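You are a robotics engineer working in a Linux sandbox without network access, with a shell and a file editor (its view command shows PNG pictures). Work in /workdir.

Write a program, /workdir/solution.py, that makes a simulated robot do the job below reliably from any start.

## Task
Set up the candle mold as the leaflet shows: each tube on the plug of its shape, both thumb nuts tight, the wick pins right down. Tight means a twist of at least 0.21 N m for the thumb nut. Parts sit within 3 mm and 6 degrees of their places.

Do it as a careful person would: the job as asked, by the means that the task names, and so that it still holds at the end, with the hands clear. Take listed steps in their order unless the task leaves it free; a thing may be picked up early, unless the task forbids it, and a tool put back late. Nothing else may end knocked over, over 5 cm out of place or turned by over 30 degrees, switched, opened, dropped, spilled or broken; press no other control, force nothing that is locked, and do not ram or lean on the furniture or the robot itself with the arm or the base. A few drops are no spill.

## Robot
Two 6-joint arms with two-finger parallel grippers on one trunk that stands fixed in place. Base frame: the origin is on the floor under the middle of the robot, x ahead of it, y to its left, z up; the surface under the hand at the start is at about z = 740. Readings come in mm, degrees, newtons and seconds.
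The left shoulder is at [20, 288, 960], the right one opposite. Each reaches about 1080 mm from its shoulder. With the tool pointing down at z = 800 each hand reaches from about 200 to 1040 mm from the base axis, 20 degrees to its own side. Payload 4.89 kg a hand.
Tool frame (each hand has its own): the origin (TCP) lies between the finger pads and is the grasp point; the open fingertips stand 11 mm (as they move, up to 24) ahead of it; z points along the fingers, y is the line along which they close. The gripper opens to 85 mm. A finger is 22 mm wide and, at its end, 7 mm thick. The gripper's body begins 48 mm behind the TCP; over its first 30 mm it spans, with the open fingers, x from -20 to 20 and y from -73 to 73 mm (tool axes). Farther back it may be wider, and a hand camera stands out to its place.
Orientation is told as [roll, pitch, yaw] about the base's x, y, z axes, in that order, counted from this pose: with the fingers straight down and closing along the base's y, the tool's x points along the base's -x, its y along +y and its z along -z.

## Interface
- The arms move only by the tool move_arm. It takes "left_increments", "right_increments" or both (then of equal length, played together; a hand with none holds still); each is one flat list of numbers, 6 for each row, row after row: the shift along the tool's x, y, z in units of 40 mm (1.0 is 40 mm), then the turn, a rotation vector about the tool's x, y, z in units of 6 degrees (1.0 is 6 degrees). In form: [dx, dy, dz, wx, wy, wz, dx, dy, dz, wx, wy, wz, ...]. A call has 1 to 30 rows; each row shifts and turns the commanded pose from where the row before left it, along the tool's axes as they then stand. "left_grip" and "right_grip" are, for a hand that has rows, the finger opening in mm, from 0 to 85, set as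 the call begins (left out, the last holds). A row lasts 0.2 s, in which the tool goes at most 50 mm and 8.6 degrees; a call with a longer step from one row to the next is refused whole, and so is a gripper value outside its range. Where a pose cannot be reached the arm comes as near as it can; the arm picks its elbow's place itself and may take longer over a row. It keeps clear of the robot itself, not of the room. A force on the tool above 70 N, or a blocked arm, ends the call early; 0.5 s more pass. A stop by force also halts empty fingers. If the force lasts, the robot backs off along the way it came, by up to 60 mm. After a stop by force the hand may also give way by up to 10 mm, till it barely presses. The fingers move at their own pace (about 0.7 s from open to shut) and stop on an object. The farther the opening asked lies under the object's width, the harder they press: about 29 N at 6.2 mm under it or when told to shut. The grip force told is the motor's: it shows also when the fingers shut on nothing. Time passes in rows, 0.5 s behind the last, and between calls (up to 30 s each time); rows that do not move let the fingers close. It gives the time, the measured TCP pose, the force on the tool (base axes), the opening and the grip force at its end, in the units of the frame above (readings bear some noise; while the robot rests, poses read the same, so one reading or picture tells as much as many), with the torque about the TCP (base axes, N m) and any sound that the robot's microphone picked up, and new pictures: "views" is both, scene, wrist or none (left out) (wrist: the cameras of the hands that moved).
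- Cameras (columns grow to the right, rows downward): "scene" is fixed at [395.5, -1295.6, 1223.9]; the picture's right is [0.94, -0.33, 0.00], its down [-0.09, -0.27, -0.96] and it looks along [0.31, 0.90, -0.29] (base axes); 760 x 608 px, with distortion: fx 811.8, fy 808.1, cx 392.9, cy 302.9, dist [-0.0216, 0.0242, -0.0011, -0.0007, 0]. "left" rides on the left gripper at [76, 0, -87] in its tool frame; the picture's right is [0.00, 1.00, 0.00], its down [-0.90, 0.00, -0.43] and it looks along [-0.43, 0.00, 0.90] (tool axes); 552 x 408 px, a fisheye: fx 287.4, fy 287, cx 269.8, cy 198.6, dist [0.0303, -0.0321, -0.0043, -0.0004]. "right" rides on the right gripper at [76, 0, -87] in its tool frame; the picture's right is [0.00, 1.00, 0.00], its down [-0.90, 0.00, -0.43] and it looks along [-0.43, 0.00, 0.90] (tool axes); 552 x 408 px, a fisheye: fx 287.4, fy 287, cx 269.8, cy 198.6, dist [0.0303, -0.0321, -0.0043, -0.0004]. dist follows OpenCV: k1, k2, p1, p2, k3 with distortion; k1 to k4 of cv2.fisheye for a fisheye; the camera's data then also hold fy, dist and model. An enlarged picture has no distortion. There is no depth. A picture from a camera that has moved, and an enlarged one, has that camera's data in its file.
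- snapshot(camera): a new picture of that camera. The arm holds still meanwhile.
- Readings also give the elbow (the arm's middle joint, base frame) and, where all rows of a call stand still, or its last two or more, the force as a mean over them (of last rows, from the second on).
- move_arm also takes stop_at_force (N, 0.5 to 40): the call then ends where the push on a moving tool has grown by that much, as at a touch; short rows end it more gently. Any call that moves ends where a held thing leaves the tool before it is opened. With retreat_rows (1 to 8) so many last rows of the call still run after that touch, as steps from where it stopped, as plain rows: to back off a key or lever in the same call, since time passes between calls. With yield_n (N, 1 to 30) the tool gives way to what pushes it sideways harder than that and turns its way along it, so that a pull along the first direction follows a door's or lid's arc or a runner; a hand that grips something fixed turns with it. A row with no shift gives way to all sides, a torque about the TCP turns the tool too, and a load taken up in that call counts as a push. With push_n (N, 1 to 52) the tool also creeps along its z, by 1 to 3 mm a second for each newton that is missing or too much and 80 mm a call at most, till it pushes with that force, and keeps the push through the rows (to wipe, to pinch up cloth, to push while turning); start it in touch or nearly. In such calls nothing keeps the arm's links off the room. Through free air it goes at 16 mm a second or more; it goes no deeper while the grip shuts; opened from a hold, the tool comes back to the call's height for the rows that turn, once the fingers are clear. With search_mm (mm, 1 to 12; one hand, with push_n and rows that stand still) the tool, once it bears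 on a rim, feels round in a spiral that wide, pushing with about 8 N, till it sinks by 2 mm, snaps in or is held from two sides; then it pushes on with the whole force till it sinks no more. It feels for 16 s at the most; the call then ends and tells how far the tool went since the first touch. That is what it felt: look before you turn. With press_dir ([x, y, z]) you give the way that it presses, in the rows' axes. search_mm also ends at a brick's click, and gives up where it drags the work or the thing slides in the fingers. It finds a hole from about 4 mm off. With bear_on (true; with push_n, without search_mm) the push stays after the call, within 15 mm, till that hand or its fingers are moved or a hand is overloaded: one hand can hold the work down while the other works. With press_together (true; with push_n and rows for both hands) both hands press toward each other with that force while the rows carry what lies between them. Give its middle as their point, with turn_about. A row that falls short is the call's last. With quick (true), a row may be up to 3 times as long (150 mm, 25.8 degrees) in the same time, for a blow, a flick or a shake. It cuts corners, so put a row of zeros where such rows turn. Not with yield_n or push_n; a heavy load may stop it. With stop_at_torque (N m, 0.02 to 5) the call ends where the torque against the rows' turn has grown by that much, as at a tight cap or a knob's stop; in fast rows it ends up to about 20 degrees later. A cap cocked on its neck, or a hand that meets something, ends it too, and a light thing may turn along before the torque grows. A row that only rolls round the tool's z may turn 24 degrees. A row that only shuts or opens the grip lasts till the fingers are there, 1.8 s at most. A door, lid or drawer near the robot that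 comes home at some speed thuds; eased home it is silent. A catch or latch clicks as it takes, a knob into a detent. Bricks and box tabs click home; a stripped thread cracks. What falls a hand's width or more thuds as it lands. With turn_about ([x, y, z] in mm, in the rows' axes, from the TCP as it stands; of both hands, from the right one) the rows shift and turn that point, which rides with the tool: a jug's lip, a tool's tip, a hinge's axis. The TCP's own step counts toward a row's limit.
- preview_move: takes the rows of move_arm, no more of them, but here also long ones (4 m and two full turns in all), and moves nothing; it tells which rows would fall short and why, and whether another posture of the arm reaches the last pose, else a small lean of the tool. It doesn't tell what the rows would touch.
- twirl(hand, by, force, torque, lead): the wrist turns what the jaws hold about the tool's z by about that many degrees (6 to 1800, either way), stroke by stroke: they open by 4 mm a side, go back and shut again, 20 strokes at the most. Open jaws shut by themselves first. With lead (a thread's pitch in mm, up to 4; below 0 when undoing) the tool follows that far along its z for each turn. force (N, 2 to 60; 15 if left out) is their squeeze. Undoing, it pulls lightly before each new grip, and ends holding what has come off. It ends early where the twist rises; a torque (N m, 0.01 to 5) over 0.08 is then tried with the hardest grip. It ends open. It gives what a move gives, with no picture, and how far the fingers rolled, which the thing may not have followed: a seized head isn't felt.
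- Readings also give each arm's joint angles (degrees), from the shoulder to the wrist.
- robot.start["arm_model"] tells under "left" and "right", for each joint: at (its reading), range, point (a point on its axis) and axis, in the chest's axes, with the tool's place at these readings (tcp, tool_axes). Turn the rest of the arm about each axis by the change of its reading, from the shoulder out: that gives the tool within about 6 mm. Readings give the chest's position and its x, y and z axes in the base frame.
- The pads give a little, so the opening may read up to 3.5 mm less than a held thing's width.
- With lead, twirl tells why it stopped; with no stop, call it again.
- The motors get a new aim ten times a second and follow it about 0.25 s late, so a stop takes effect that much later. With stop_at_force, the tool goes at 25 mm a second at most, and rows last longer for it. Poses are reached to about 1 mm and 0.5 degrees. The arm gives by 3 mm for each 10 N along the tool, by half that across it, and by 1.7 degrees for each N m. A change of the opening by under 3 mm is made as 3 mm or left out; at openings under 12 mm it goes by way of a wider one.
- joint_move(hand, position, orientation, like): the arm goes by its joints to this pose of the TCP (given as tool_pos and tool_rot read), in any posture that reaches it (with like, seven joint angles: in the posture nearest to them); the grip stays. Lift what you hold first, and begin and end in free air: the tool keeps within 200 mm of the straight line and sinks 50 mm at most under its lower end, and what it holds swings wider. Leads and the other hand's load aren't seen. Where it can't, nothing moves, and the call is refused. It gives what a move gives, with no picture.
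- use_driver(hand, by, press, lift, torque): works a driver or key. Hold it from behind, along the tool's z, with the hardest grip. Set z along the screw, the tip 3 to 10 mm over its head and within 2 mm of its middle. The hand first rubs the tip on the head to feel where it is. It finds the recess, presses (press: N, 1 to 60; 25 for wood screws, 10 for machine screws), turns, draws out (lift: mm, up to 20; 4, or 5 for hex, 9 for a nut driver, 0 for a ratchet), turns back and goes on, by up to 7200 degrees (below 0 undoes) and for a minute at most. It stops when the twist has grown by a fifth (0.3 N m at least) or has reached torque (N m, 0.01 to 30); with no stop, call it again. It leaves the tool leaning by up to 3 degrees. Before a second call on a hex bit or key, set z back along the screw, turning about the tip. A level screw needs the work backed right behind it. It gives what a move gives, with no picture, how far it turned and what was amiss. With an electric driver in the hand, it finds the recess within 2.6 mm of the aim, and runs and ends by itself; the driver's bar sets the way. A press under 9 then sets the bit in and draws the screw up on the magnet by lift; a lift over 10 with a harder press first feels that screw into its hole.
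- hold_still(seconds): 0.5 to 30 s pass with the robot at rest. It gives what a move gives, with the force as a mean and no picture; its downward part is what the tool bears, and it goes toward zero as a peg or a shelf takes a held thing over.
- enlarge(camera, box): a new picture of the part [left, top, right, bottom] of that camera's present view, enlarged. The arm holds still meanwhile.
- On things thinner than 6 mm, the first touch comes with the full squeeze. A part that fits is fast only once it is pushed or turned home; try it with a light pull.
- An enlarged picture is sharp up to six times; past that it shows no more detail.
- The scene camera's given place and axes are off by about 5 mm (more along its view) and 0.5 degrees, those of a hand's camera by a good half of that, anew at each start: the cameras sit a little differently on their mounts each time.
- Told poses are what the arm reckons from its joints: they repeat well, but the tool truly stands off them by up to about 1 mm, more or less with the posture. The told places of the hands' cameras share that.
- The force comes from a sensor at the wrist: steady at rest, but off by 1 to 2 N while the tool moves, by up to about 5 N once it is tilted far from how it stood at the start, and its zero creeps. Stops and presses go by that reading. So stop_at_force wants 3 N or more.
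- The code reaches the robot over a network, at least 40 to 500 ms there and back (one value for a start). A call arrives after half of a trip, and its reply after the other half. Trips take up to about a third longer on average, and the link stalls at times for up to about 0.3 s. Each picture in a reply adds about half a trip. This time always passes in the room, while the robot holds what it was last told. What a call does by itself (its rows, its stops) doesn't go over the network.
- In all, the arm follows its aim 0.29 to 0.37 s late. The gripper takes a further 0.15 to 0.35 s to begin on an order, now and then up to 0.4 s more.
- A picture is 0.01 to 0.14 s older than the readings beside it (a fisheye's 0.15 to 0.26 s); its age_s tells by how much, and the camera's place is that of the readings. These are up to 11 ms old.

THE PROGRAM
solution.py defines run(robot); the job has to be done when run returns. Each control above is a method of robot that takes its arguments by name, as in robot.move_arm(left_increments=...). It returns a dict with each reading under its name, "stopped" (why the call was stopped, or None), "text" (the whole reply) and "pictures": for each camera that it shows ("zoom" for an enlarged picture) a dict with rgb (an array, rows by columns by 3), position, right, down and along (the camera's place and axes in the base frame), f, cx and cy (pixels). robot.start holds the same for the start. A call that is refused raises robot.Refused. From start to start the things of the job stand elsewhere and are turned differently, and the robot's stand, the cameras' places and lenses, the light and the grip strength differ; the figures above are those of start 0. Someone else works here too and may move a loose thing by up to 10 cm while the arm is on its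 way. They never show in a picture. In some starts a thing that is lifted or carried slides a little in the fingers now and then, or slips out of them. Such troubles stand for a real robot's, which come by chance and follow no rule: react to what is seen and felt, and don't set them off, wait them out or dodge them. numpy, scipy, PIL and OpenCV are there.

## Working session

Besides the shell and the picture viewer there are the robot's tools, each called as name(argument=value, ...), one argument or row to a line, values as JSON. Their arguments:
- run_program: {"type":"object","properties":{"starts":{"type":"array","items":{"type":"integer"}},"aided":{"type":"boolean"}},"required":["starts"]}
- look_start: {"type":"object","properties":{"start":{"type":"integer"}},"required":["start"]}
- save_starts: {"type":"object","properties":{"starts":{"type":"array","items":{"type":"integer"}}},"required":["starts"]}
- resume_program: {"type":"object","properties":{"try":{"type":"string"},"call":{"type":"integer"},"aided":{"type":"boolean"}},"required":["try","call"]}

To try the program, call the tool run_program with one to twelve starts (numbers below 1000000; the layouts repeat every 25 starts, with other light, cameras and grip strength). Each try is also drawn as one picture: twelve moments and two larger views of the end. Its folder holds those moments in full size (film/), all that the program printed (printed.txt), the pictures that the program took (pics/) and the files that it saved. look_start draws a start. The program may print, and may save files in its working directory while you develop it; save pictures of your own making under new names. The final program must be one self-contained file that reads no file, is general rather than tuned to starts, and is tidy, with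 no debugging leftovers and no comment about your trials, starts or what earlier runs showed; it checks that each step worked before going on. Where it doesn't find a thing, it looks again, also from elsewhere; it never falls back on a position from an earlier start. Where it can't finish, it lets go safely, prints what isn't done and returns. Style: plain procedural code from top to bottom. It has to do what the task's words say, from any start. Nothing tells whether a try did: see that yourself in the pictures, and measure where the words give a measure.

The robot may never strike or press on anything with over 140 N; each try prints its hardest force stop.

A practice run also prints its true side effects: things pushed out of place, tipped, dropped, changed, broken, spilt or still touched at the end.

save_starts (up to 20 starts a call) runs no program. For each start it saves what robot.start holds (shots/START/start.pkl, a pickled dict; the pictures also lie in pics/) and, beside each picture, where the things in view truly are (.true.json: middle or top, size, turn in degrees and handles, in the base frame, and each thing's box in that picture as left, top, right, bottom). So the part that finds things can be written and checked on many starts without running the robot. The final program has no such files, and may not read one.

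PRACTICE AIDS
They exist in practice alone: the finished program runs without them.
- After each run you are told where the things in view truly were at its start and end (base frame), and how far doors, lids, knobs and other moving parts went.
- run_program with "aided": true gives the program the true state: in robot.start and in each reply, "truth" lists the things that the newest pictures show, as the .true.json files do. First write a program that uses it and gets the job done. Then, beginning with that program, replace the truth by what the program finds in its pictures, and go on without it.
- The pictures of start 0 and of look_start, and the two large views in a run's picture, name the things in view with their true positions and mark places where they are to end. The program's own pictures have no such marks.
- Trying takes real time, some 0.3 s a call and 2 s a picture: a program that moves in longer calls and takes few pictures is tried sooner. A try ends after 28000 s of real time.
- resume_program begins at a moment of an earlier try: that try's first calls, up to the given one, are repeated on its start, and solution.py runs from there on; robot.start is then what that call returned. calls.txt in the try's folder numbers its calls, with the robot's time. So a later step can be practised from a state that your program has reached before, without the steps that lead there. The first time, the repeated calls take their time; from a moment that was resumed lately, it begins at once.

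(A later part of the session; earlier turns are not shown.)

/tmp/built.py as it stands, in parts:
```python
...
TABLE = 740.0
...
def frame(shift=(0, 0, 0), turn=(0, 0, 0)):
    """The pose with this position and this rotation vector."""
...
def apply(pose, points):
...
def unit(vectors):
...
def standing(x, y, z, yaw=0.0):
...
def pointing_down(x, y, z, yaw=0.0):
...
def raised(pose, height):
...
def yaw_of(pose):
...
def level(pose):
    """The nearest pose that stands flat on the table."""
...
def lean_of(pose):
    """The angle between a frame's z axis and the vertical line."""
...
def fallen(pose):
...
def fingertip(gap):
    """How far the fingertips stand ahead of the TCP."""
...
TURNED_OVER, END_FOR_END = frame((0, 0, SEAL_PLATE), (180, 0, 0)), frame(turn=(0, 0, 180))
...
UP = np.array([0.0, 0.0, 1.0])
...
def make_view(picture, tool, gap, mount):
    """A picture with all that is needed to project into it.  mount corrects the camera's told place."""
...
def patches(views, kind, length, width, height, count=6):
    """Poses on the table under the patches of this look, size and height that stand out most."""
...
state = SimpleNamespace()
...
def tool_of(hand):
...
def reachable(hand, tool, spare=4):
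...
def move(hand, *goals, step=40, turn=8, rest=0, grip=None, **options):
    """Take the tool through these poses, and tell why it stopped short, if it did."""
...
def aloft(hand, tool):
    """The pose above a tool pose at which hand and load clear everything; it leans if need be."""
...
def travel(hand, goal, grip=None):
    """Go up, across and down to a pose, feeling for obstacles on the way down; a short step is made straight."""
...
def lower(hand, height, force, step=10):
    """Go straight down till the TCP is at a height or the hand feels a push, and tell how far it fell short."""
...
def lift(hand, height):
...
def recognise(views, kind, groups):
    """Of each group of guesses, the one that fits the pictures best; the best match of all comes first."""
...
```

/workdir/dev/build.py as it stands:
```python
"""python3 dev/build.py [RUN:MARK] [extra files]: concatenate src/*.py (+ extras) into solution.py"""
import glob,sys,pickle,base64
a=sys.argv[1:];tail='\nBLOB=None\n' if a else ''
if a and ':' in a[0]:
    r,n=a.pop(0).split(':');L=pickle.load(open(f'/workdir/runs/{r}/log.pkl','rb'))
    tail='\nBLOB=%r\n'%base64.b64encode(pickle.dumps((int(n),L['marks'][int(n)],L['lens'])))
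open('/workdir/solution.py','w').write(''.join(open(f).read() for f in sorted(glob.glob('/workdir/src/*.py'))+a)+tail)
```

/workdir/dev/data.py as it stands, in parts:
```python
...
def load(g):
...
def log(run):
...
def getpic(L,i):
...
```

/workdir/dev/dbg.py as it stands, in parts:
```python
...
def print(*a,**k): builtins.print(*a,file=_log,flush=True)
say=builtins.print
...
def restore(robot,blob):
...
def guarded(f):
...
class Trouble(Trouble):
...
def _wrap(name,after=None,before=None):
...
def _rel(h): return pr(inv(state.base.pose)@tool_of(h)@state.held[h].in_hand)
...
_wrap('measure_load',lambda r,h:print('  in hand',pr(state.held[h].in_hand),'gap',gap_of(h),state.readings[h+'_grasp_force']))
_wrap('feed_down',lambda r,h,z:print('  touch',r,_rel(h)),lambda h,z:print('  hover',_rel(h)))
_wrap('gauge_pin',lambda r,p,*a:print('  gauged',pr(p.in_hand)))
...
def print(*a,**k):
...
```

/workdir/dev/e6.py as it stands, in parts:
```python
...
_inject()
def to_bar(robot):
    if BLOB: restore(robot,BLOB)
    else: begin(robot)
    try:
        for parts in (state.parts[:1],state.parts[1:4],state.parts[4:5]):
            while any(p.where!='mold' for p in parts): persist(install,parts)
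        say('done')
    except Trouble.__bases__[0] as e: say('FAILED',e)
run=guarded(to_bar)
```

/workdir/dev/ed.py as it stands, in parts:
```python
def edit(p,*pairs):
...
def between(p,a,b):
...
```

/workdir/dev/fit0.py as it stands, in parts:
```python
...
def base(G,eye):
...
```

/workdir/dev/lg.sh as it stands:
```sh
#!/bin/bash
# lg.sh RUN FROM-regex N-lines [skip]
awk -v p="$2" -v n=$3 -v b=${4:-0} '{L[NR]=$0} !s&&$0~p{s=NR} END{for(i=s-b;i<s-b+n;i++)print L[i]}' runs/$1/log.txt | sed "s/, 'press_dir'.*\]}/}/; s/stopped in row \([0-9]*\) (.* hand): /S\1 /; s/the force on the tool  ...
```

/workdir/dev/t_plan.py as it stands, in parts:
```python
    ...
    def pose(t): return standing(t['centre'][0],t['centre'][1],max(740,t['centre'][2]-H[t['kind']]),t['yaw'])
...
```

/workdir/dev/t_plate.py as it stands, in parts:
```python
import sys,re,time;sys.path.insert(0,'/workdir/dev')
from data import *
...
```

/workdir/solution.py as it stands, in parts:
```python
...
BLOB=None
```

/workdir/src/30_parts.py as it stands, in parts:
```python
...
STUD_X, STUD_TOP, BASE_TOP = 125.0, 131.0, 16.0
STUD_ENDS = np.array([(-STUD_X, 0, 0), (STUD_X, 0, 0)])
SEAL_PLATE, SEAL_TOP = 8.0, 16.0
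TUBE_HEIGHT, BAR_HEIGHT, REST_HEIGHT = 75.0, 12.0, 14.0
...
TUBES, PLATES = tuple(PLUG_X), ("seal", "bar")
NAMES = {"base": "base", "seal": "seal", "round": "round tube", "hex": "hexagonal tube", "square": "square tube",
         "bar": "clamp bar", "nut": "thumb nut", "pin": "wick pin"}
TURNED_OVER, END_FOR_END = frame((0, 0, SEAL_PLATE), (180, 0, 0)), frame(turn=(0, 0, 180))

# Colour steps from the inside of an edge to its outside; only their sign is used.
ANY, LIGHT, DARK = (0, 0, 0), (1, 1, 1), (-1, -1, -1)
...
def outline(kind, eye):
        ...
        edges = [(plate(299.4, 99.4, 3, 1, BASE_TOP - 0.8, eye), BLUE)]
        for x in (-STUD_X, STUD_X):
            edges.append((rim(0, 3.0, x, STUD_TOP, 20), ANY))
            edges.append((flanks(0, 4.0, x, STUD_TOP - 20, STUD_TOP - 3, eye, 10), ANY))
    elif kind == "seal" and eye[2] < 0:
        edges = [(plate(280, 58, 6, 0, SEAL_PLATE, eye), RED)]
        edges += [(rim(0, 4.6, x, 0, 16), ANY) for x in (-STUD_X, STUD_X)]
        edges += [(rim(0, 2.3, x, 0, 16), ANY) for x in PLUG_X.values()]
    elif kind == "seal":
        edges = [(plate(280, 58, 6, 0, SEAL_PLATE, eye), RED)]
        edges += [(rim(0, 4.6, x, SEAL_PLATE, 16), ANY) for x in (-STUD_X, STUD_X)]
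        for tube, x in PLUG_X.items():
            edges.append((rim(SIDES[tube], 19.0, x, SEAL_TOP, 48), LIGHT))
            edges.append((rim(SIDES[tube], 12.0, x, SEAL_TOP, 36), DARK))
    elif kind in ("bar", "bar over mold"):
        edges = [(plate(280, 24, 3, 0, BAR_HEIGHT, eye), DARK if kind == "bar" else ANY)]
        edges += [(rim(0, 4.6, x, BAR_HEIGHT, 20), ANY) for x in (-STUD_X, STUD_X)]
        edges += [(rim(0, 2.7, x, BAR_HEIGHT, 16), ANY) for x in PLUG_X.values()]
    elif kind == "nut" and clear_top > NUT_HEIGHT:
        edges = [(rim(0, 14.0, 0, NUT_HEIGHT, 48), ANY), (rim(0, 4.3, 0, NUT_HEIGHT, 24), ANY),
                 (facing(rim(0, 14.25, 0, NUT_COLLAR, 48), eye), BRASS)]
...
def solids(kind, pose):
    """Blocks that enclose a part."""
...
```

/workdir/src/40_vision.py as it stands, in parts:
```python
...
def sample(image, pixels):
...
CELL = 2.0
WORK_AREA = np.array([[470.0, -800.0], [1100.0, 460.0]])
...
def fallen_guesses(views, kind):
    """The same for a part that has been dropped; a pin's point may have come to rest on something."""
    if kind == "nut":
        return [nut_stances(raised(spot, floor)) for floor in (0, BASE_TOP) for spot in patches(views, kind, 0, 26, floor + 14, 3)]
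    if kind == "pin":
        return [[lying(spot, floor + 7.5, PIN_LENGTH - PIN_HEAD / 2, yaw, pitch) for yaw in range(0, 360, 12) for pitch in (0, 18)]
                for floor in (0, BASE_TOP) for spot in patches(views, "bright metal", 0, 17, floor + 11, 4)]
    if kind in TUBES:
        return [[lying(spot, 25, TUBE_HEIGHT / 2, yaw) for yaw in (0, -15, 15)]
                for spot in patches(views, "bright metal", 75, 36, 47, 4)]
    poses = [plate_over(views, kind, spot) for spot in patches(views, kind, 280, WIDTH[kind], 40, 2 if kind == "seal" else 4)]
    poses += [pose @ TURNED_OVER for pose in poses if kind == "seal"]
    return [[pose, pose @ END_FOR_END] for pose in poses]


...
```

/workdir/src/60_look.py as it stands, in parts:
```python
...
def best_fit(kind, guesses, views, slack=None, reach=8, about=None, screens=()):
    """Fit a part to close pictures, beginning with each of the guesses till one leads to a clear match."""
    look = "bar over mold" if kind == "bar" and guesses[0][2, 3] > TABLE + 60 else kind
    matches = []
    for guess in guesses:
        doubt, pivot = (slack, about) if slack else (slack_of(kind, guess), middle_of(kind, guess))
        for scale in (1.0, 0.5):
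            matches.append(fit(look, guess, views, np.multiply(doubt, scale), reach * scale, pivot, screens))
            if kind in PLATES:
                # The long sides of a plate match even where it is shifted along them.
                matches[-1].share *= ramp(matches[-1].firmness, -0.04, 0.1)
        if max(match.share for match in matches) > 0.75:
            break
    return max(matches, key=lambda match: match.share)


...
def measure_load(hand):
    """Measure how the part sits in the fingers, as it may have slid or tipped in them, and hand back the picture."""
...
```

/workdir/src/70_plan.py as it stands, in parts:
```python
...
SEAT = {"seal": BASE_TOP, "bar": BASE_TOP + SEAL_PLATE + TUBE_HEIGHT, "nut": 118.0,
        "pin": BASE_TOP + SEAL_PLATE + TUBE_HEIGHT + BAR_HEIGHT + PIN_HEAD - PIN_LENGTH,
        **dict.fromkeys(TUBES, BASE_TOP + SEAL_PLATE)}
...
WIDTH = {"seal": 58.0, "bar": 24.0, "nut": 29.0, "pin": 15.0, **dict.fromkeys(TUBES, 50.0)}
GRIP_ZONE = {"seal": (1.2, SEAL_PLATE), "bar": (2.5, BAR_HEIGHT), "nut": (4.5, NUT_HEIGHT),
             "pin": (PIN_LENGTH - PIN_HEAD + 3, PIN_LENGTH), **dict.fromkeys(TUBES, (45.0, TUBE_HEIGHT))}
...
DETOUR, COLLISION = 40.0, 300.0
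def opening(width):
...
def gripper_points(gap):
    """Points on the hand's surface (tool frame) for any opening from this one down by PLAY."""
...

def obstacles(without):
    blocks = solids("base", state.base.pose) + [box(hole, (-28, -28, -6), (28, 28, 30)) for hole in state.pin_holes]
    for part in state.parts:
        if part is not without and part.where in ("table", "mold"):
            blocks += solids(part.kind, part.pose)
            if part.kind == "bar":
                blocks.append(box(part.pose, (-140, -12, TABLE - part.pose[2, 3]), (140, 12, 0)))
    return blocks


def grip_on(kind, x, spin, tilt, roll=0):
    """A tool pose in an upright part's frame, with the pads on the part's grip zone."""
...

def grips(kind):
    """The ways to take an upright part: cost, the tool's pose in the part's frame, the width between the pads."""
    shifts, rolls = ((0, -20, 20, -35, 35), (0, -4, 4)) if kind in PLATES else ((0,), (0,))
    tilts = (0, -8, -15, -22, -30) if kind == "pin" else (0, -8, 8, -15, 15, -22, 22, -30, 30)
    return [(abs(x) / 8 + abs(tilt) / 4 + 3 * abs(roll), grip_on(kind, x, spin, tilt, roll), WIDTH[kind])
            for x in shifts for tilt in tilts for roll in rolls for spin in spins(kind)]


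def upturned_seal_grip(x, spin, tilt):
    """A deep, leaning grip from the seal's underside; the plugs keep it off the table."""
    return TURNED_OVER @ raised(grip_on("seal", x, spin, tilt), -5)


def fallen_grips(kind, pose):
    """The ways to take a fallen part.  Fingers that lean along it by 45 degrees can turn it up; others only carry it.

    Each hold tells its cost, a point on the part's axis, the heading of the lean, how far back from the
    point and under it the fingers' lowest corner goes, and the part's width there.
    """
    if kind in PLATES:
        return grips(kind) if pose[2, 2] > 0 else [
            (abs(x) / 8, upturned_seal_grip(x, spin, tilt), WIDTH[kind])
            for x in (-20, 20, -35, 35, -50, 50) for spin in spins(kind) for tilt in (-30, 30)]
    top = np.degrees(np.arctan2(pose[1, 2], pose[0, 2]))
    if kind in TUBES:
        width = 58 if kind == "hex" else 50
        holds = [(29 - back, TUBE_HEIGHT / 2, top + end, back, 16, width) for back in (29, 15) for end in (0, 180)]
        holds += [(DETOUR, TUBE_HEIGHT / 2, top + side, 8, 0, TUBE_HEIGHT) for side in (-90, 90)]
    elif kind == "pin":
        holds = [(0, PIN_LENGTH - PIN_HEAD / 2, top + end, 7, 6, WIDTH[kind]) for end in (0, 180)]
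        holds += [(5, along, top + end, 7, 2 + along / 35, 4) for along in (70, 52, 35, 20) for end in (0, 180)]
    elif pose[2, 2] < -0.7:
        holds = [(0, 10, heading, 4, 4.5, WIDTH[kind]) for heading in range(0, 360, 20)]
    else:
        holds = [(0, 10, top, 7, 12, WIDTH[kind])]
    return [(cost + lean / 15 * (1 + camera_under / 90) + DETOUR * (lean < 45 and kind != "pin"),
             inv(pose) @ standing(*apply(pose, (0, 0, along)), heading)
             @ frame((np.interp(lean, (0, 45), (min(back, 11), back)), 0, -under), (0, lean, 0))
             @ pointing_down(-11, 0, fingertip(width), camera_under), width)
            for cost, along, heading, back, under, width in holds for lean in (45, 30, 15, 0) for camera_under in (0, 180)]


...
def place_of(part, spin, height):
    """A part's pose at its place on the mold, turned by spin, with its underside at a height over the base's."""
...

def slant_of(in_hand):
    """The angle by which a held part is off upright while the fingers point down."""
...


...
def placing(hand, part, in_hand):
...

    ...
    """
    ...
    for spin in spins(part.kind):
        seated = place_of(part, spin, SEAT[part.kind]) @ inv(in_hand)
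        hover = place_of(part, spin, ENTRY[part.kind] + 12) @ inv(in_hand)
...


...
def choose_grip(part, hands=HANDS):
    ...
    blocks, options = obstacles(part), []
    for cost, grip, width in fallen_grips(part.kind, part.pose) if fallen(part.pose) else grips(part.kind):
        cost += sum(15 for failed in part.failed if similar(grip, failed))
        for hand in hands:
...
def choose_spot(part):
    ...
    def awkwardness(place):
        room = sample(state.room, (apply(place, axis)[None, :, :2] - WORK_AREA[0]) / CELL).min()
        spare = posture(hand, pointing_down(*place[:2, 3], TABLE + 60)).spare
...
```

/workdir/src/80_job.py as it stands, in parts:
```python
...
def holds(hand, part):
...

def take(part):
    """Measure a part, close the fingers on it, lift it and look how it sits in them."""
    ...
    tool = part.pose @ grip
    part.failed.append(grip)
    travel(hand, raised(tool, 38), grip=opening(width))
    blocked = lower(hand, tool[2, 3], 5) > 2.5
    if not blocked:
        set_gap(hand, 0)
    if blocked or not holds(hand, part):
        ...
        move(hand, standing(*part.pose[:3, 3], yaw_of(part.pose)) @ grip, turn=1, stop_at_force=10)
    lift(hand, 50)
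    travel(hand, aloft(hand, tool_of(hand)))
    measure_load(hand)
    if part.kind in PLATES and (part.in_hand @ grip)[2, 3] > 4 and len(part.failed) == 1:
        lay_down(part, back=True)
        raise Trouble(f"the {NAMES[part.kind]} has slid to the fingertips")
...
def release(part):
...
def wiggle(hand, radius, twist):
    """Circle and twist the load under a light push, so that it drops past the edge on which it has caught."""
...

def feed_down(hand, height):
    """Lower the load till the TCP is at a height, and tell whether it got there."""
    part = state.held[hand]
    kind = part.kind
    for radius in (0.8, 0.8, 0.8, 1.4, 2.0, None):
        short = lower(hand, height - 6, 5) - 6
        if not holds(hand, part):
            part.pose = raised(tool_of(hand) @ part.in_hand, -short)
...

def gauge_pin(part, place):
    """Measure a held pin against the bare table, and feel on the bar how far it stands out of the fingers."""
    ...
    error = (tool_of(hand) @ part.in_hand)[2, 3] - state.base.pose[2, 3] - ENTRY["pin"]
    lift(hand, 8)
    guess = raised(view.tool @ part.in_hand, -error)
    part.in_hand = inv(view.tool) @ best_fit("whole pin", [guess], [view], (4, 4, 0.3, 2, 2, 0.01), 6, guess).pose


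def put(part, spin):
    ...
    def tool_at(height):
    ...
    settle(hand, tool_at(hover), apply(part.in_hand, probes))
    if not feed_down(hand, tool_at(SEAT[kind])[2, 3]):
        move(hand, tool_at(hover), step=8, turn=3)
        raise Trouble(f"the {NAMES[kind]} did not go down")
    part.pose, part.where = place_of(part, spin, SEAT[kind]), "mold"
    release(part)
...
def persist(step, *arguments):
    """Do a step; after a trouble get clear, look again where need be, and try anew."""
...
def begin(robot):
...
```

View /workdir/v/s.jpg

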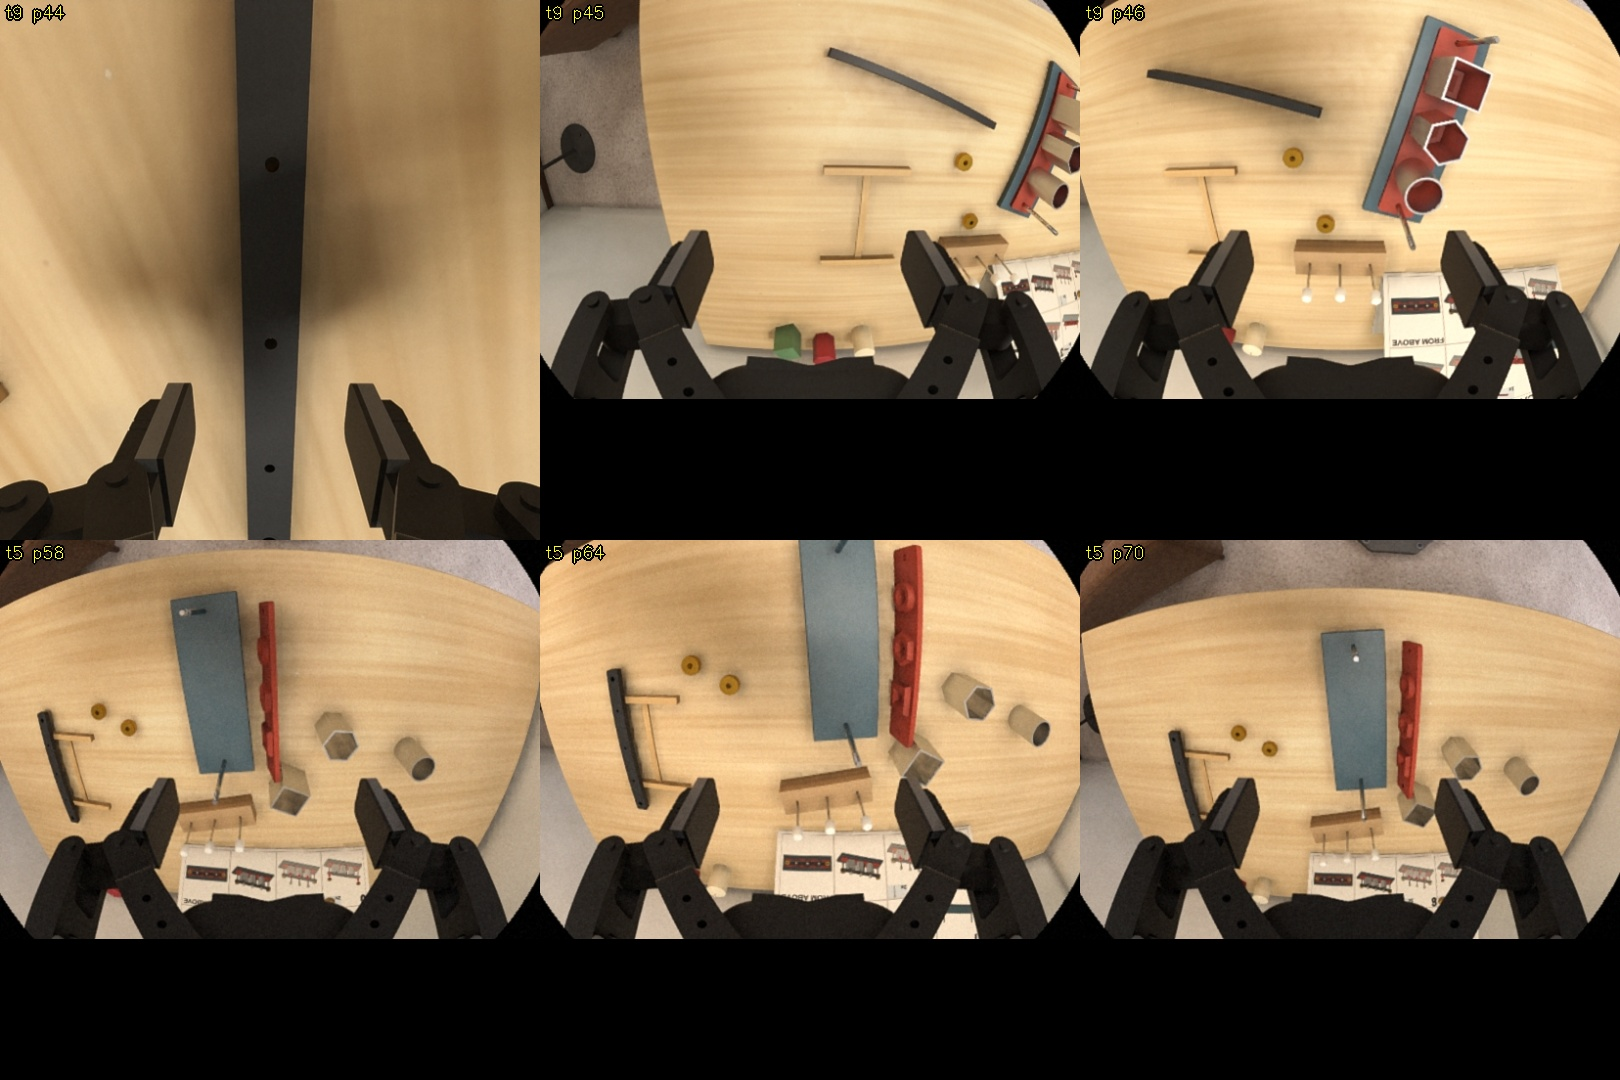

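```bash
cd /workdir && cp -r src /tmp/src_040 && cat > dev/t_side.py <<'E'
import sys,re,time;sys.path.insert(0,'/workdir/dev')
from data import *
load(globals())
np.set_printoptions(precision=1,suppress=True,linewidth=170)
def pr(T): return np.r_[T[:3,3], Rotation.from_matrix(T[:3,:3]).as_euler('xyz',degrees=True)]
for a in sys.argv[1:]:
    r,ns=a.split(':');L=log(r)
    for n in eval('['+ns+']'):
        views=[make_view(*getpic(L,i)) for i in range(n,n+6)]
        out=''
        for spot in patches(views,'bar',280,14,16,3):
            P=spot@frame((0,6,12),(90,0,0))
            m=recognise(views,'bar',[[P,spot@END_FOR_END@frame((0,6,12),(90,0,0))]])[0];out+=f' | {m.share:.2f} {pr(m.pose).round()}'
        print(r[-2:],n,out)
E
python3 dev/t_side.py 040_start9:0,45,51,57,63,69 040_start5:0,57,63,69 040_start{0,3,4,8,10,15,20,22}:2
```

```text
t9 0  | 0.44 [ 622. -378.  752.   90.    0. -107.] | 0.38 [ 616. -399.  753.   90.   -0.   73.] | 0.39 [ 629. -357.  752.   90.   -0. -107.]
t9 45  | 0.69 [ 641. -387.  759.   91.   -0. -108.] | 0.73 [ 629. -395.  758.   90.    1.   73.] | 0.67 [ 644. -376.  760.   91.   -0. -108.]
t9 51  | 0.62 [ 644. -387.  751.   91.   -0. -108.] | 0.62 [ 644. -387.  752.   91.   -0. -108.] | 0.60 [ 633. -384.  750.   89.   -0.   72.]
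t9 57  | 0.72 [ 645. -383.  753.   91.   -0. -108.] | 0.66 [ 638. -403.  754.   91.   -0. -107.] | 0.61 [ 637. -367.  757.   89.    0.   72.]
t9 63  | 0.62 [ 644. -386.  751.   91.   -1. -108.] | 0.61 [ 632. -383.  750.   89.    1.   72.] | 0.58 [ 639. -394.  759.   91.    1. -107.]
t9 69  | 0.70 [ 641. -387.  759.   91.   -0. -108.] | 0.72 [ 628. -399.  759.   90.    0.   73.] | 0.61 [ 646. -369.  762.   91.   -2. -108.]
t5 0  | 0.62 [ 816. -540.  752.   93.   -0.  176.] | 0.53 [ 795. -539.  752.   93.    0.  176.] | 0.57 [ 832. -541.  751.   93.    0.  176.]
t5 57  | 0.38 [ 837. -542.  755.   93.    1.  176.] | 0.34 [ 867. -544.  757.   92.    1.  176.] | 0.45 [ 814. -540.  754.   94.    1.  176.]
t5 63  | 0.63 [ 813. -538.  751.   89.   -0.   -4.] | 0.38 [ 836. -539.  753.   88.    0.  176.] | 0.41 [ 798. -537.  753.   88.    0.  176.]
t5 69  | 0.48 [ 820. -540.  753.   90.   -0.   -4.] | 0.46 [ 838. -541.  752.   90.    0.   -4.] | 0.39 [ 796. -538.  752.   90.    0.   -4.]
t0 2  | 0.48 [ 828. -480.  753.   90.   -0.  174.] | 0.38 [ 808. -478.  752.   90.    0.  174.] | 0.42 [ 844. -482.  753.   90.   -0.  174.]
t3 2  | 0.24 [ 844. -618.  754.   90.   -1.   -0.] | 0.26 [ 917. -621.  761.   91.    2. -180.] | 0.34 [ 861. -622.  756.   91.    2. -180.]
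t4 2  | 0.55 [ 804. -454.  752.   86.    0. -175.] | 0.51 [ 788. -456.  751.   85.    1. -175.] | 0.48 [ 826. -453.  751.   86.    0. -175.]
t8 2  | 0.65 [ 991. -482.  747.   87.   -1.  112.] | 0.58 [1002. -477.  747.   93.    1.  -68.] | 0.52 [1006. -487.  747.   93.    0.  -68.]
10 2  | 0.41 [ 906. -542.  754.   93.   -1.  -24.] | 0.43 [ 934. -554.  756.   93.   -1.  -24.] | 0.37 [ 890. -535.  755.   93.   -1.  -24.]
15 2  | 0.56 [ 806. -493.  750.   91.   -0.   14.] | 0.43 [ 791. -497.  752.   91.    0.   14.] | 0.45 [ 830. -487.  752.   91.    0.   14.]
20 2  | 0.66 [ 952. -521.  755.   93.    1. -176.] | 0.44 [ 935. -523.  746.   87.    1.    4.] | 0.61 [ 931. -522.  754.   93.    1. -176.]
22 2  | 0.54 [ 749. -585.  757.   91.   -1.   39.] | 0.36 [ 770. -574.  753.   91.    0.   40.] | 0.25 [ 731. -616.  753.   90.   -0. -142.]
```

```bash
cd /workdir && for r in runs/03[789]* runs/040*; do n=$(grep -c "_grip': 85.0} \[5[34]" $r/log.txt); [ $n -gt 0 ] && { echo "$r $n"; grep -A5 "_grip': 85.0} \[5[34]" $r/log.txt | grep -E "in hand|left the tool|stop_at_force" | grep -v TROUBLE | cut -c1-130; }; done; echo; for r in runs/040*; do echo -n "$r "; grep -c "TROUBLE.*held thing" $r/log.txt; done
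```

```text
runs/038_start76 1
  in hand [ 17.21   0.05  42.41 179.98 -44.7    0.24] gap 42.8 42.9
    t264 move_arm right {'stop_at_force': 4} [566.2, -21.4, 763.1] F [-0.1, 2.3, 5.1] M [0.2, 0.01, 0.04] gap 42.8 42.8 stopped in
runs/040_start0 1
  in hand [ -18.13    0.36    6.22 -179.34   45.18 -179.87] gap 44.1 28.7
    t276 move_arm left {'stop_at_force': 4} [574.9, 89.5, 764.2] F [0.0, -0.1, 1.9] M [0.15, 0.0, 0.1] gap 44.1 28.4 stopped in ro
runs/040_start1 1
  in hand [ -18.92   -0.86    5.74 -179.53  -44.5    -0.45] gap 44.4 25.8
    t260 move_arm left {} [551.5, 9.5, 988.2] F [-0.8, -0.7, 0.6] M [0.11, -0.1, 0.0] gap 9.9 2.3 stopped in row 8 (left hand): th
runs/040_start10 2
  in hand [ -18.02   -0.34    5.6  -179.75  -45.09   -0.  ] gap 43.2 36.2
    t284 move_arm left {} [558.5, 14.8, 961.0] F [-0.1, 0.7, 0.0] M [-0.1, -0.01, 0.04] gap 0.0 23.4 stopped in row 11 (left hand)
  in hand [ -13.54    0.62   12.03 -179.21   44.17 -179.48] gap 43.2 36.0
    t431 move_arm right {'stop_at_force': 4} [611.2, 41.8, 764.2] F [0.1, -1.1, -0.4] M [0.06, -0.03, 0.11] gap 43.2 35.6 stopped 
runs/040_start20 1
  in hand [ -17.38    0.61    5.8  -179.4    45.55 -179.57] gap 44.0 28.6
    t296 move_arm left {'stop_at_force': 4} [555.6, 41.7, 763.0] F [-4.1, -4.7, -0.7] M [0.54, -0.43, -0.41] gap 44.0 28.8 stopped
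runs/040_start23 1
  in hand [ -18.24   -0.56    5.95 -179.41  -45.49   -0.41] gap 42.8 39.4
    t264 move_arm right {'stop_at_force': 4} [600.9, -471.2, 763.5] F [-0.1, -1.4, -0.1] M [0.25, -0.01, -0.08] gap 42.8 39.8 stop
runs/040_start5 1
  in hand [ 17.35   0.43  40.68 179.92 -45.33   0.11] gap 43.2 35.2
    t296 move_arm left {'stop_at_force': 4} [563.5, 159.7, 764.2] F [0.8, -0.3, 1.3] M [-0.16, 0.05, 0.09] gap 43.2 35.1 stopped i

runs/040_start0 0
runs/040_start1 2
runs/040_start10 1
runs/040_start15 0
runs/040_start20 0
runs/040_start22 0
runs/040_start23 0
runs/040_start3 0
runs/040_start4 0
runs/040_start5 1
runs/040_start8 0
runs/040_start9 1
```

```bash
cd /workdir && cat dev/ed.py && python3 - <<'E'
import sys;sys.path.insert(0,'dev')
from ed import *
edit('src/30_parts.py',
 ("TURNED_OVER, END_FOR_END = frame((0, 0, SEAL_PLATE), (180, 0, 0)), frame(turn=(0, 0, 180))\n",
  "TURNED_OVER, END_FOR_END = frame((0, 0, SEAL_PLATE), (180, 0, 0)), frame(turn=(0, 0, 180))\nON_ITS_SIDE = frame((0, BAR_HEIGHT / 2, 12), (90, 0, 0))\n"))
edit('src/40_vision.py',
 ("""    poses += [pose @ TURNED_OVER for pose in poses if kind == "seal"]
""","""    if kind == "seal":
        poses += [pose @ TURNED_OVER for pose in poses]
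    else:
        poses += [spot @ ON_ITS_SIDE for spot in patches(views, kind, 280, 14, 16, 2)]
"""))
edit('src/60_look.py',
 ("""            if kind in PLATES:
                # The long""","""            if kind in PLATES and lean_of(guess) < 45:
                # The long"""),
 ("""        if kind == "seal":
            ways += [pose @ END_FOR_END, pose @ TURNED_OVER, pose @ TURNED_OVER @ END_FOR_END]
""","""        if kind == "seal":
            ways += [pose @ END_FOR_END, pose @ TURNED_OVER, pose @ TURNED_OVER @ END_FOR_END]
        else:
            ways.append(level(pose) @ ON_ITS_SIDE)
"""))
edit('src/70_plan.py',
 ('''def grips(kind):
    """The ways to take an upright part: cost, the tool's pose in the part's frame, the width between the pads."""
    shifts, rolls = ((0, -20, 20, -35, 35), (0, -4, 4)) if kind in PLATES else ((0,), (0,))
    tilts = (0, -8, -15, -22, -30) if kind == "pin" else (0, -8, 8, -15, 15, -22, 22, -30, 30)
    return [(abs(x) / 8 + abs(tilt) / 4 + 3 * abs(roll), grip_on(kind, x, spin, tilt, roll), WIDTH[kind])
            for x in shifts for tilt in tilts for roll in rolls for spin in spins(kind)]
''','''def grips(kind, pose):
    """The ways to take an upright part: cost, the tool's pose in the part's frame, the width between the pads.

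    The thin seal is best taken with the fingertips below it, where there is room for them.
    """
    shifts, rolls = ((0, -20, 20, -35, 35), (0, -4, 4)) if kind in PLATES else ((0,), (0,))
    tilts = (0, -8, -15, -22, -30) if kind == "pin" else (0, -8, 8, -15, 15, -22, 22, -30, 30)
    depths = {0, np.clip(pose[2, 3] - TABLE - 2, 0, 6) * (kind == "seal")}
    return [(abs(x) / 8 + abs(tilt) / 4 + 3 * abs(roll) - depth, raised(grip_on(kind, x, spin, tilt, roll), -depth), WIDTH[kind])
            for x in shifts for tilt in tilts for roll in rolls for spin in spins(kind) for depth in depths]


def sweeps(kind, pose):
    """The ways to begin a sideways push with shut fingers that lays a leaning plate flat, as grips of no width."""
    middle, half = solids(kind, pose)[0]
    height = max(middle[2, 3] + abs(middle[2, 1:3]) @ half[1:] - 12, TABLE + BASE_TOP + 2) + fingertip(0)
    ways = [standing(*middle[:2, 3], height, yaw_of(pose) + side) for side in (0, 180)]
    return [(COLLISION / 2 - room_at(apply(way, np.linspace(*STUD_ENDS, 7) + (0, 75, 0))).mean(),
             inv(pose) @ way @ pointing_down(0, -half[1] - 22, 0, spin), 0) for way in ways for spin in (0, 180)]
'''),
 ("return grips(kind) if pose[2, 2] > 0 else [","return grips(kind, pose) if pose[2, 2] > 0 else ["),
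 ('''def obstacles(without):''','''def room_at(points):
    return sample(state.room, (points[None, :, :2] - WORK_AREA[0]) / CELL)


def obstacles(without):'''),
 ("room = sample(state.room, (apply(place, axis)[None, :, :2] - WORK_AREA[0]) / CELL).min()","room = room_at(apply(place, axis)).min()"),
 ('''def slant_of(in_hand):''','''def tips_on(kind, in_hand):
    """The height of the hand's lowest point over the underside of the part that it holds."""
    return apply(inv(in_hand), gripper_points(opening(WIDTH[kind])))[:, 2].min()


def tool_to_seat(part, spin, in_hand):
    """The tool pose at which a part is let go: on its seat, or as near as the fingertips allow."""
    return place_of(part, spin, SEAT[part.kind] + max(0, -tips_on(part.kind, in_hand))) @ inv(in_hand)


def slant_of(in_hand):'''),
 ("seated = place_of(part, spin, SEAT[part.kind]) @ inv(in_hand)","seated = tool_to_seat(part, spin, in_hand)"),
 ('''    for cost, grip, width in fallen_grips(part.kind, part.pose) if fallen(part.pose) else grips(part.kind):
''','''    ways = (fallen_grips if fallen(part.pose) else grips)(part.kind, part.pose)
    if part.kind in PLATES and lean_of(part.pose) > 12:
        ways += sweeps(part.kind, part.pose)
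    for cost, grip, width in ways:
'''))
edit('src/80_job.py',
 ('''def take(part):''','''def sweep(part, hand, start):
    """Push a leaning plate sideways by its upper edge, so that it lies down."""
    way = (apply(solids(part.kind, part.pose)[0][0], (0, 0, 0)) - start[:3, 3]) * (1, 1, 0)
    travel(hand, start, grip=0)
    move(hand, frame(way + 12 * unit(way)) @ start, step=10, stop_at_force=10)
    part.where = "lost"


def rise(hand):
    """Draw the load straight up.  One that has caught on something is put back rather than dragged off with it."""
    part, start = state.held[hand], tool_of(hand)
    heights = np.arange(aloft(hand, start)[2, 3] - start[2, 3], 0, -5)
    goal = next((raised(start, height) for height in heights if reachable(hand, raised(start, height), 1)), start)
    stopped = move(hand, goal, step=8, stop_at_force=6)
    if stopped and holds(hand, part):
        lower(hand, start[2, 3] - 8, 12)
        part.pose, part.where = tool_of(hand) @ part.in_hand, "table"
        release(part)
    return stopped


def take(part):'''),
 ('''    part.failed.append(grip)
    travel(hand, raised(tool, 38)''','''    part.failed.append(grip)
    if not width:
        sweep(part, hand, tool)
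        raise Trouble(f"the {NAMES[part.kind]} does not lie flat")
    travel(hand, raised(tool, 38)'''),
 ('''    lift(hand, 50)
    travel(hand, aloft''','''    lift(hand, 8)
    if rise(hand):
        raise Trouble(f"the {NAMES[part.kind]} did not come up")
    travel(hand, aloft'''),
 ('''    if part.kind in PLATES and (part.in_hand @ grip)[2, 3] > 4 and len(part.failed) == 1:
''','''    on_tips = tips_on(part.kind, part.in_hand) > GRIP_ZONE[part.kind][0] + 4
    if part.kind in PLATES and on_tips and len(part.failed) == 1:
'''))
between('src/80_job.py','def feed_down(','def gauge_pin(','''def true_up(part, spin):
    """Look how a plate on the studs has shifted in the fingers, and bring it level and in line with them again."""
    measure_load(part.hand)
    height = apply(inv(state.base.pose) @ tool_of(part.hand) @ part.in_hand, STUD_ENDS)[:, 2].max()
    move(part.hand, place_of(part, spin, height) @ inv(part.in_hand), turn=1, stop_at_force=8)


def feed_down(part, spin):
    """Lower the held part to its seat, working it past what it catches on."""
    hand, kind = part.hand, part.kind
    for radius in (0.8, 0.8, 0.8, 1.4, 1.4, 2.0, None):
        short = lower(hand, tool_to_seat(part, spin, part.in_hand)[2, 3] - 6, 5) - 6
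        if not holds(hand, part):
            part.pose = raised(tool_of(hand) @ part.in_hand, -short)
            raise Trouble(f"the {NAMES[kind]} left the fingers")
        if short < {"bar": 2, "pin": 3}.get(kind, 4.5):
            return
        if radius:
            wiggle(hand, radius, 0.9 if kind in PLATES else 0)
        if radius and kind in PLATES and holds(hand, part):
            true_up(part, spin)
    raise Trouble(f"the {NAMES[kind]} did not go down")


''')
edit('src/80_job.py',
 ('''    if not feed_down(hand, tool_at(SEAT[kind])[2, 3]):
        move(hand, tool_at(hover), step=8, turn=3)
        raise Trouble(f"the {NAMES[kind]} did not go down")
''','''    feed_down(part, spin)
'''),
 ('''        part = state.held[hand]
        if part and not holds(hand, part):
''','''        part = state.held[hand]
        if part and holds(hand, part):
            rise(hand)
        if state.held[hand] and not holds(hand, part):
'''))
edit('dev/dbg.py',("_wrap('feed_down',lambda r,h,z:print('  touch',r,_rel(h)),lambda h,z:print('  hover',_rel(h)))",
 "_wrap('feed_down',lambda r,p,z:print('  touch',_rel(p.hand)),lambda p,z:print('  hover',_rel(p.hand)))\n_wrap('true_up',lambda r,p,z:print('  trued',_rel(p.hand)))\n_wrap('sweep',None,lambda *a:say('SWEEP',end=' | '))"))
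E
grep -n "def between" -A8 dev/ed.py; sed -n '/def true_up/,/def put/p' src/80_job.py | tail -25; cat dev/e5.py
```

```text
def edit(p,*pairs):
    s=open(p).read()
    for a,b in pairs:
        assert s.count(a)==1,(p,a,s.count(a))
        s=s.replace(a,b)
    open(p,'w').write(s)
def between(p,a,b):
    s=open(p).read();i=s.index(a);return s[i:s.index(b,i)] if b else s[i:]
7:def between(p,a,b):
8-    s=open(p).read();i=s.index(a);return s[i:s.index(b,i)] if b else s[i:]
def only_seal(robot):
    if BLOB: restore(robot,BLOB);state.stale=state.stale or not hasattr(state,'room')
    else: begin(robot)
    persist(install,state.parts[:1])
    say('done')
run=guarded(only_seal)Traceback (most recent call last):
  File "<stdin>", line 114, in <module>
TypeError: between() takes 3 positional arguments but 4 were given
```

```bash
cd /workdir && python3 - <<'E'
import sys;sys.path.insert(0,'dev')
from ed import *
p='src/80_job.py'
edit(p,(between(p,'def feed_down(','def gauge_pin('),'''def true_up(part, spin):
    """Look how a plate on the studs has shifted in the fingers, and bring it level and in line with them again."""
    measure_load(part.hand)
    height = apply(inv(state.base.pose) @ tool_of(part.hand) @ part.in_hand, STUD_ENDS)[:, 2].max()
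    move(part.hand, place_of(part, spin, height) @ inv(part.in_hand), turn=1, stop_at_force=8)


def feed_down(part, spin):
    """Lower the held part to its seat, working it past what it catches on."""
    hand, kind = part.hand, part.kind
    for radius in (0.8, 0.8, 0.8, 1.4, 1.4, 2.0, None):
        short = lower(hand, tool_to_seat(part, spin, part.in_hand)[2, 3] - 6, 5) - 6
        if not holds(hand, part):
            part.pose = raised(tool_of(hand) @ part.in_hand, -short)
            raise Trouble(f"the {NAMES[kind]} left the fingers")
        if short < {"bar": 2, "pin": 3}.get(kind, 4.5):
            return
        if radius:
            wiggle(hand, radius, 0.9 if kind in PLATES else 0)
        if radius and kind in PLATES and holds(hand, part):
            true_up(part, spin)
    raise Trouble(f"the {NAMES[kind]} did not go down")


'''))
edit('src/80_job.py',
 ('''    if not feed_down(hand, tool_at(SEAT[kind])[2, 3]):
        move(hand, tool_at(hover), step=8, turn=3)
        raise Trouble(f"the {NAMES[kind]} did not go down")
''','''    feed_down(part, spin)
'''),
 ('''        part = state.held[hand]
        if part and not holds(hand, part):
''','''        part = state.held[hand]
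        if part and holds(hand, part):
            rise(hand)
        if state.held[hand] and not holds(hand, part):
'''))
edit('dev/dbg.py',("_wrap('feed_down',lambda r,h,z:print('  touch',r,_rel(h)),lambda h,z:print('  hover',_rel(h)))",
 "_wrap('feed_down',lambda r,p,z:print('  touch',_rel(p.hand)),lambda p,z:print('  hover',_rel(p.hand)))\n_wrap('true_up',lambda r,p,z:print('  trued',_rel(p.hand)))\n_wrap('sweep',None,lambda *a:say('SWEEP',end=' | '))"))
open('dev/e7.py','w').write('''def to_bar(robot):
    if BLOB: restore(robot,BLOB)
    else: begin(robot)
    try:
        for parts in (state.parts[:1],state.parts[1:4],state.parts[4:5]):
            while any(p.where!='mold' for p in parts): persist(install,parts)
        say('done')
    except Trouble.__bases__[0] as e: say('FAILED',e)
run=guarded(to_bar)
''')
E
python3 dev/build.py 040_start9:167 dev/dbg.py dev/e7.py
```

```text
(no output)
```

resume_program(
  try="040_start9",
  call=167,
)

```text
start 9: the program ran to its end; ended at 1457 s after 285 calls; force stops 0; side effects: mould bar is still touched; picture: runs/041_start9/film.png
truly, at the start (base frame, mm): mold base middle [696.0, -105.0, 805.0], turned -16.0 degrees; mold seal middle [991.0, -417.0, 748.0], turned 91.0 degrees; round mold tube middle [827.0, 287.0, 777.0], turned -155.0 degrees; hexagonal mold tube middle [909.0, 50.0, 777.0], turned -95.0 degrees; square mold tube middle [914.0, 158.0, 777.0], turned -63.0 degrees; clamp bar middle [625.0, -383.0, 746.0], turned -107.0 degrees; wick pin middle [920.0, -178.0, 802.0], turned -92.0 degrees; wick pin middle [917.0, -229.0, 802.0], turned -92.0 degrees; wick pin middle [917.0, -278.0, 802.0], turned -92.0 degrees; thumb nut middle [744.0, -295.0, 748.0],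 turned 29.0 degrees; thumb nut middle [856.0, -251.0, 748.0], turned 16.0 degrees; parts rest middle [850.0, -455.0, 747.0], turned 0.0 degrees
truly, at the end (base frame, mm): mold base middle [696.0, -105.0, 805.0], turned -16.0 degrees; mold seal middle [695.0, -105.0, 764.0], turned 165.0 degrees; round mold tube middle [763.0, -124.0, 802.0], turned -173.0 degrees; hexagonal mold tube middle [696.0, -105.0, 802.0], turned -75.0 degrees; square mold tube middle [628.0, -87.0, 802.0], turned -105.0 degrees; clamp bar middle [639.0, -391.0, 752.0], turned -105.0 degrees; wick pin middle [921.0, -176.0, 802.0], turned -91.0 degrees; wick pin middle [918.0, -227.0, 802.0], turned -91.0 degrees; wick pin middle [918.0, -276.0, 802.0], turned -91.0 degrees; thumb nut middle [744.0, -295.0, 748.0], turned 29.0 degrees; thumb nut middle [856.0, -251.0, 748.0], turned 16.0 degrees; parts rest middle [850.0, -455.0, 747.0], turned 0.0 degrees; pin block middle [920.0, -228.0, 758.0], turned -91.0 degrees
SWEEP | t538 clamp bar does not lie flat | SWEEP | t625 clamp bar does not lie flat | SWEEP | t720 clamp bar does not lie flat | SWEEP | t800 clamp bar does not lie flat | SWEEP | t882 clamp bar does not lie flat | SWEEP | t974 clamp bar does not lie flat | SWEEP | t1054 clamp bar does not lie flat | SWEEP | t1134 clamp bar does not lie flat | SWEEP | t1215 clamp bar does not lie flat | SWEEP | t1296 clamp bar does not lie flat | SWEEP | t1377 clamp bar does not lie flat | SWEEP | t1457 clamp bar does not lie flat | FAILED the clamp bar does not lie flat
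```

```bash
cd /workdir && dev/lg.sh 041_start9 'mark' 36 0
```

```text
== mark 167 bar t=458 real=0
 found bar:table[631. -384. 750. -89. 1. -107.] nut:table[511. 180. 770. 90. -0. 172.] nut:table pin:table pin:table pin:table
bar grip 133.9 right 0 [669.33 -396.21 782. -180. 0. -107.37]
 fit#210 bar pics[6, 7] share 0.63 [631.44 -384.26 751.87 -89.91 0.01 -107.52] d [-0.11 -1.47 0.28 -0.43 0.15 -0.55]
bar grip 134.1 right 0 [669.58 -396.3 782. -180. 0. -107.52]
 TROUBLE t538 n188 the clamp bar does not lie flat
 t540 right {'right_grip': 12.0} [625.5, -382.3, 782.4] F [0.0, 0.2, 0.6] M [-0.01, -0.01, -0.02] gap 11.9 0.0 
== mark 191 bar t=545 real=67
 found bar:table[602. -372. 752. -89. -1. -111.] nut:table nut:table pin:table pin:table pin:lost
bar grip 147.2 right 0 [575.9 -362.06 782. -180. 0. -111.07]
 fit#394 bar pics[14, 15] share 0.65 [600.24 -374.51 752.31 -89.91 0. -110.96] d [2.88 -0.44 -0.8 -0.49 -0.1 0.76]
bar grip 147.1 right 0 [574.1 -364.5 782. -180. 0. -110.96]
 TROUBLE t625 n212 the clamp bar does not lie flat
 t626 right {'right_grip': 12.0} [616.5, -381.3, 782.4] F [-0.5, -0.1, 0.9] M [0.0, -0.1, -0.01] gap 11.9 0.1 
== mark 215 bar t=632 real=132
 found bar:table[631. -383. 756. -89. -0. -108.] nut:table nut:table pin:table pin:table pin:table
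bar grip 149.5 right 0 [669.09 -395.25 782. -180. 0. -108.23]
 fit#1028 bar pics[22, 23] share 0.64 [629.89 -384.28 752.02 -89.92 -0.01 -108.24] d [1.82 4.08 -0.73 -0.8 0.02 0.26]
bar grip 149.4 right 0 [667.88 -396.8 782. -180. 0. -108.24]
 TROUBLE t720 n236 the clamp bar does not lie flat
 t722 right {'right_grip': 12.0} [623.8, -382.0, 782.5] F [0.0, 0.0, 2.8] M [0.0, 0.05, -0.02] gap 11.9 0.1 
== mark 239 bar t=727 real=208
 found bar:table[601. -372. 753. -89. -0. -109.] nut:table nut:table pin:table pin:table pin:table
bar grip 160.6 right 0 [574.36 -362.83 782. -180. 0. -108.7 ]
 fit#1155 bar pics[30, 31] share 0.64 [599.85 -374.11 752.41 -89.88 -0.01 -108.66] d [2.51 0.17 -0.24 -0.43 -0.03 0.45]
bar grip 160.5 right 0 [573.32 -365.15 782. -180. 0. -108.66]
 TROUBLE t800 n260 the clamp bar does not lie flat
 t801 right {'right_grip': 12.0} [616.1, -380.0, 782.6] F [-0.8, -0.3, 1.2] M [-0.02, -0.11, 0.0] gap 11.9 0.1 
== mark 263 bar t=806 real=263
 found bar:table[632. -374. 756. 89. 1. 65.] nut:table nut:table pin:table pin:table pin:lost
bar grip 140.1 right 0 [668.51 -391.28 782. -180. 0. -115.27]
 fit#1275 bar pics[38, 39] share 0.64 [629.64 -383.16 752.42 89.72 -0.06 65.05] d [-9.17 -3.69 1.32 0.71 0.29 1.29]
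bar grip 140.3 right 0 [665.91 -400.04 782. -180. 0. -114.95]
 TROUBLE t882 n284 the clamp bar does not lie flat
 t884 right {'right_grip': 12.0} [625.2, -380.5, 782.5] F [1.1, -0.5, 3.6] M [0.04, 0.13, -0.01] gap 11.9 0.0 
== mark 287 bar t=889 real=318
```

```bash
cd /workdir && python3 - <<'E'
import sys;sys.path.insert(0,'dev')
from ed import *
p='src/70_plan.py'
edit(p,(between(p,'def sweeps(','def upturned_seal_grip('),'''def sweeps(kind, pose):
    """The ways to begin a sideways push with shut fingers that lays a leaning plate flat, as grips of no width."""
    middle, half = solids(kind, pose)[0]
    breadth, top = abs(inv(level(pose)) @ middle)[1:3, 1:3] @ half[1:] + (0, middle[2, 3])
    height = (top - 18 if lean_of(pose) > 60 else TABLE + BASE_TOP + 2) + fingertip(0)
    ways = [standing(*middle[:2, 3], height, yaw_of(pose) + side) for side in (0, 180)]
    return [(COLLISION / 2 - room_at(apply(way, np.linspace(*STUD_ENDS, 7) + (0, 75, 0))).mean(),
             inv(pose) @ way @ pointing_down(0, -breadth - 20, 0, spin), 0) for way in ways for spin in (0, 180)]


'''))
p='src/80_job.py'
edit(p,(between(p,'def sweep(','def rise('),'''def sweep(part, hand, start):
    """Push a leaning plate sideways, so that it lies down; one that stands on edge tips only if the push rises."""
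    way = unit((apply(solids(part.kind, part.pose)[0][0], (0, 0, 0)) - start[:3, 3]) * (1, 1, 0))
    travel(hand, start, grip=0)
    move(hand, frame(55 * way + 30 * UP * (lean_of(part.pose) > 60)) @ start, step=10, stop_at_force=10)
    part.where = "lost"


'''))
E
python3 dev/build.py 040_start9:167 dev/dbg.py dev/e7.py
```

```text
(no output)
```

resume_program(
  try="040_start9",
  call=167,
)

```text
start 9: the program ran to its end; ended at 655 s after 64 calls; force stops 0; side effects: none; picture: runs/042_start9/film.png
truly, at the start (base frame, mm): mold base middle [696.0, -105.0, 805.0], turned -16.0 degrees; mold seal middle [991.0, -417.0, 748.0], turned 91.0 degrees; round mold tube middle [827.0, 287.0, 777.0], turned -155.0 degrees; hexagonal mold tube middle [909.0, 50.0, 777.0], turned -95.0 degrees; square mold tube middle [914.0, 158.0, 777.0], turned -63.0 degrees; clamp bar middle [625.0, -383.0, 746.0], turned -107.0 degrees; wick pin middle [920.0, -178.0, 802.0], turned -92.0 degrees; wick pin middle [917.0, -229.0, 802.0], turned -92.0 degrees; wick pin middle [917.0, -278.0, 802.0], turned -92.0 degrees; thumb nut middle [744.0, -295.0, 748.0], turned 29.0 degrees; thumb nut middle [856.0, -251.0, 748.0], turned 16.0 degrees; parts rest middle [850.0, -455.0, 747.0], turned 0.0 degrees
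truly, at the end (base frame, mm): mold base middle [696.0, -105.0, 805.0], turned -16.0 degrees; mold seal middle [695.0, -105.0, 764.0], turned 165.0 degrees; round mold tube middle [763.0, -124.0, 802.0], turned -173.0 degrees; hexagonal mold tube middle [696.0, -105.0, 802.0], turned -75.0 degrees; square mold tube middle [628.0, -87.0, 802.0], turned -105.0 degrees; clamp bar middle [696.0, -105.0, 845.0], turned 164.0 degrees; wick pin middle [921.0, -176.0, 802.0], turned -91.0 degrees; wick pin middle [918.0, -227.0, 802.0], turned -91.0 degrees; wick pin middle [918.0, -276.0, 802.0], turned -91.0 degrees; thumb nut middle [744.0, -295.0, 748.0], turned 29.0 degrees; thumb nut middle [856.0, -251.0, 748.0], turned 16.0 degrees; pin block middle [920.0, -228.0, 758.0], turned -91.0 degrees; mold leaflet middle [1071.0, 56.0, 873.0], turned -93.0 degrees; parts rest middle [850.0, -455.0, 747.0], turned 0.0 degrees
SWEEP | t537 clamp bar does not lie flat | done
```

```bash
cd /workdir && python3 dev/build.py 040_start5:216 dev/dbg.py dev/e5.py
```

```text
(no output)
```

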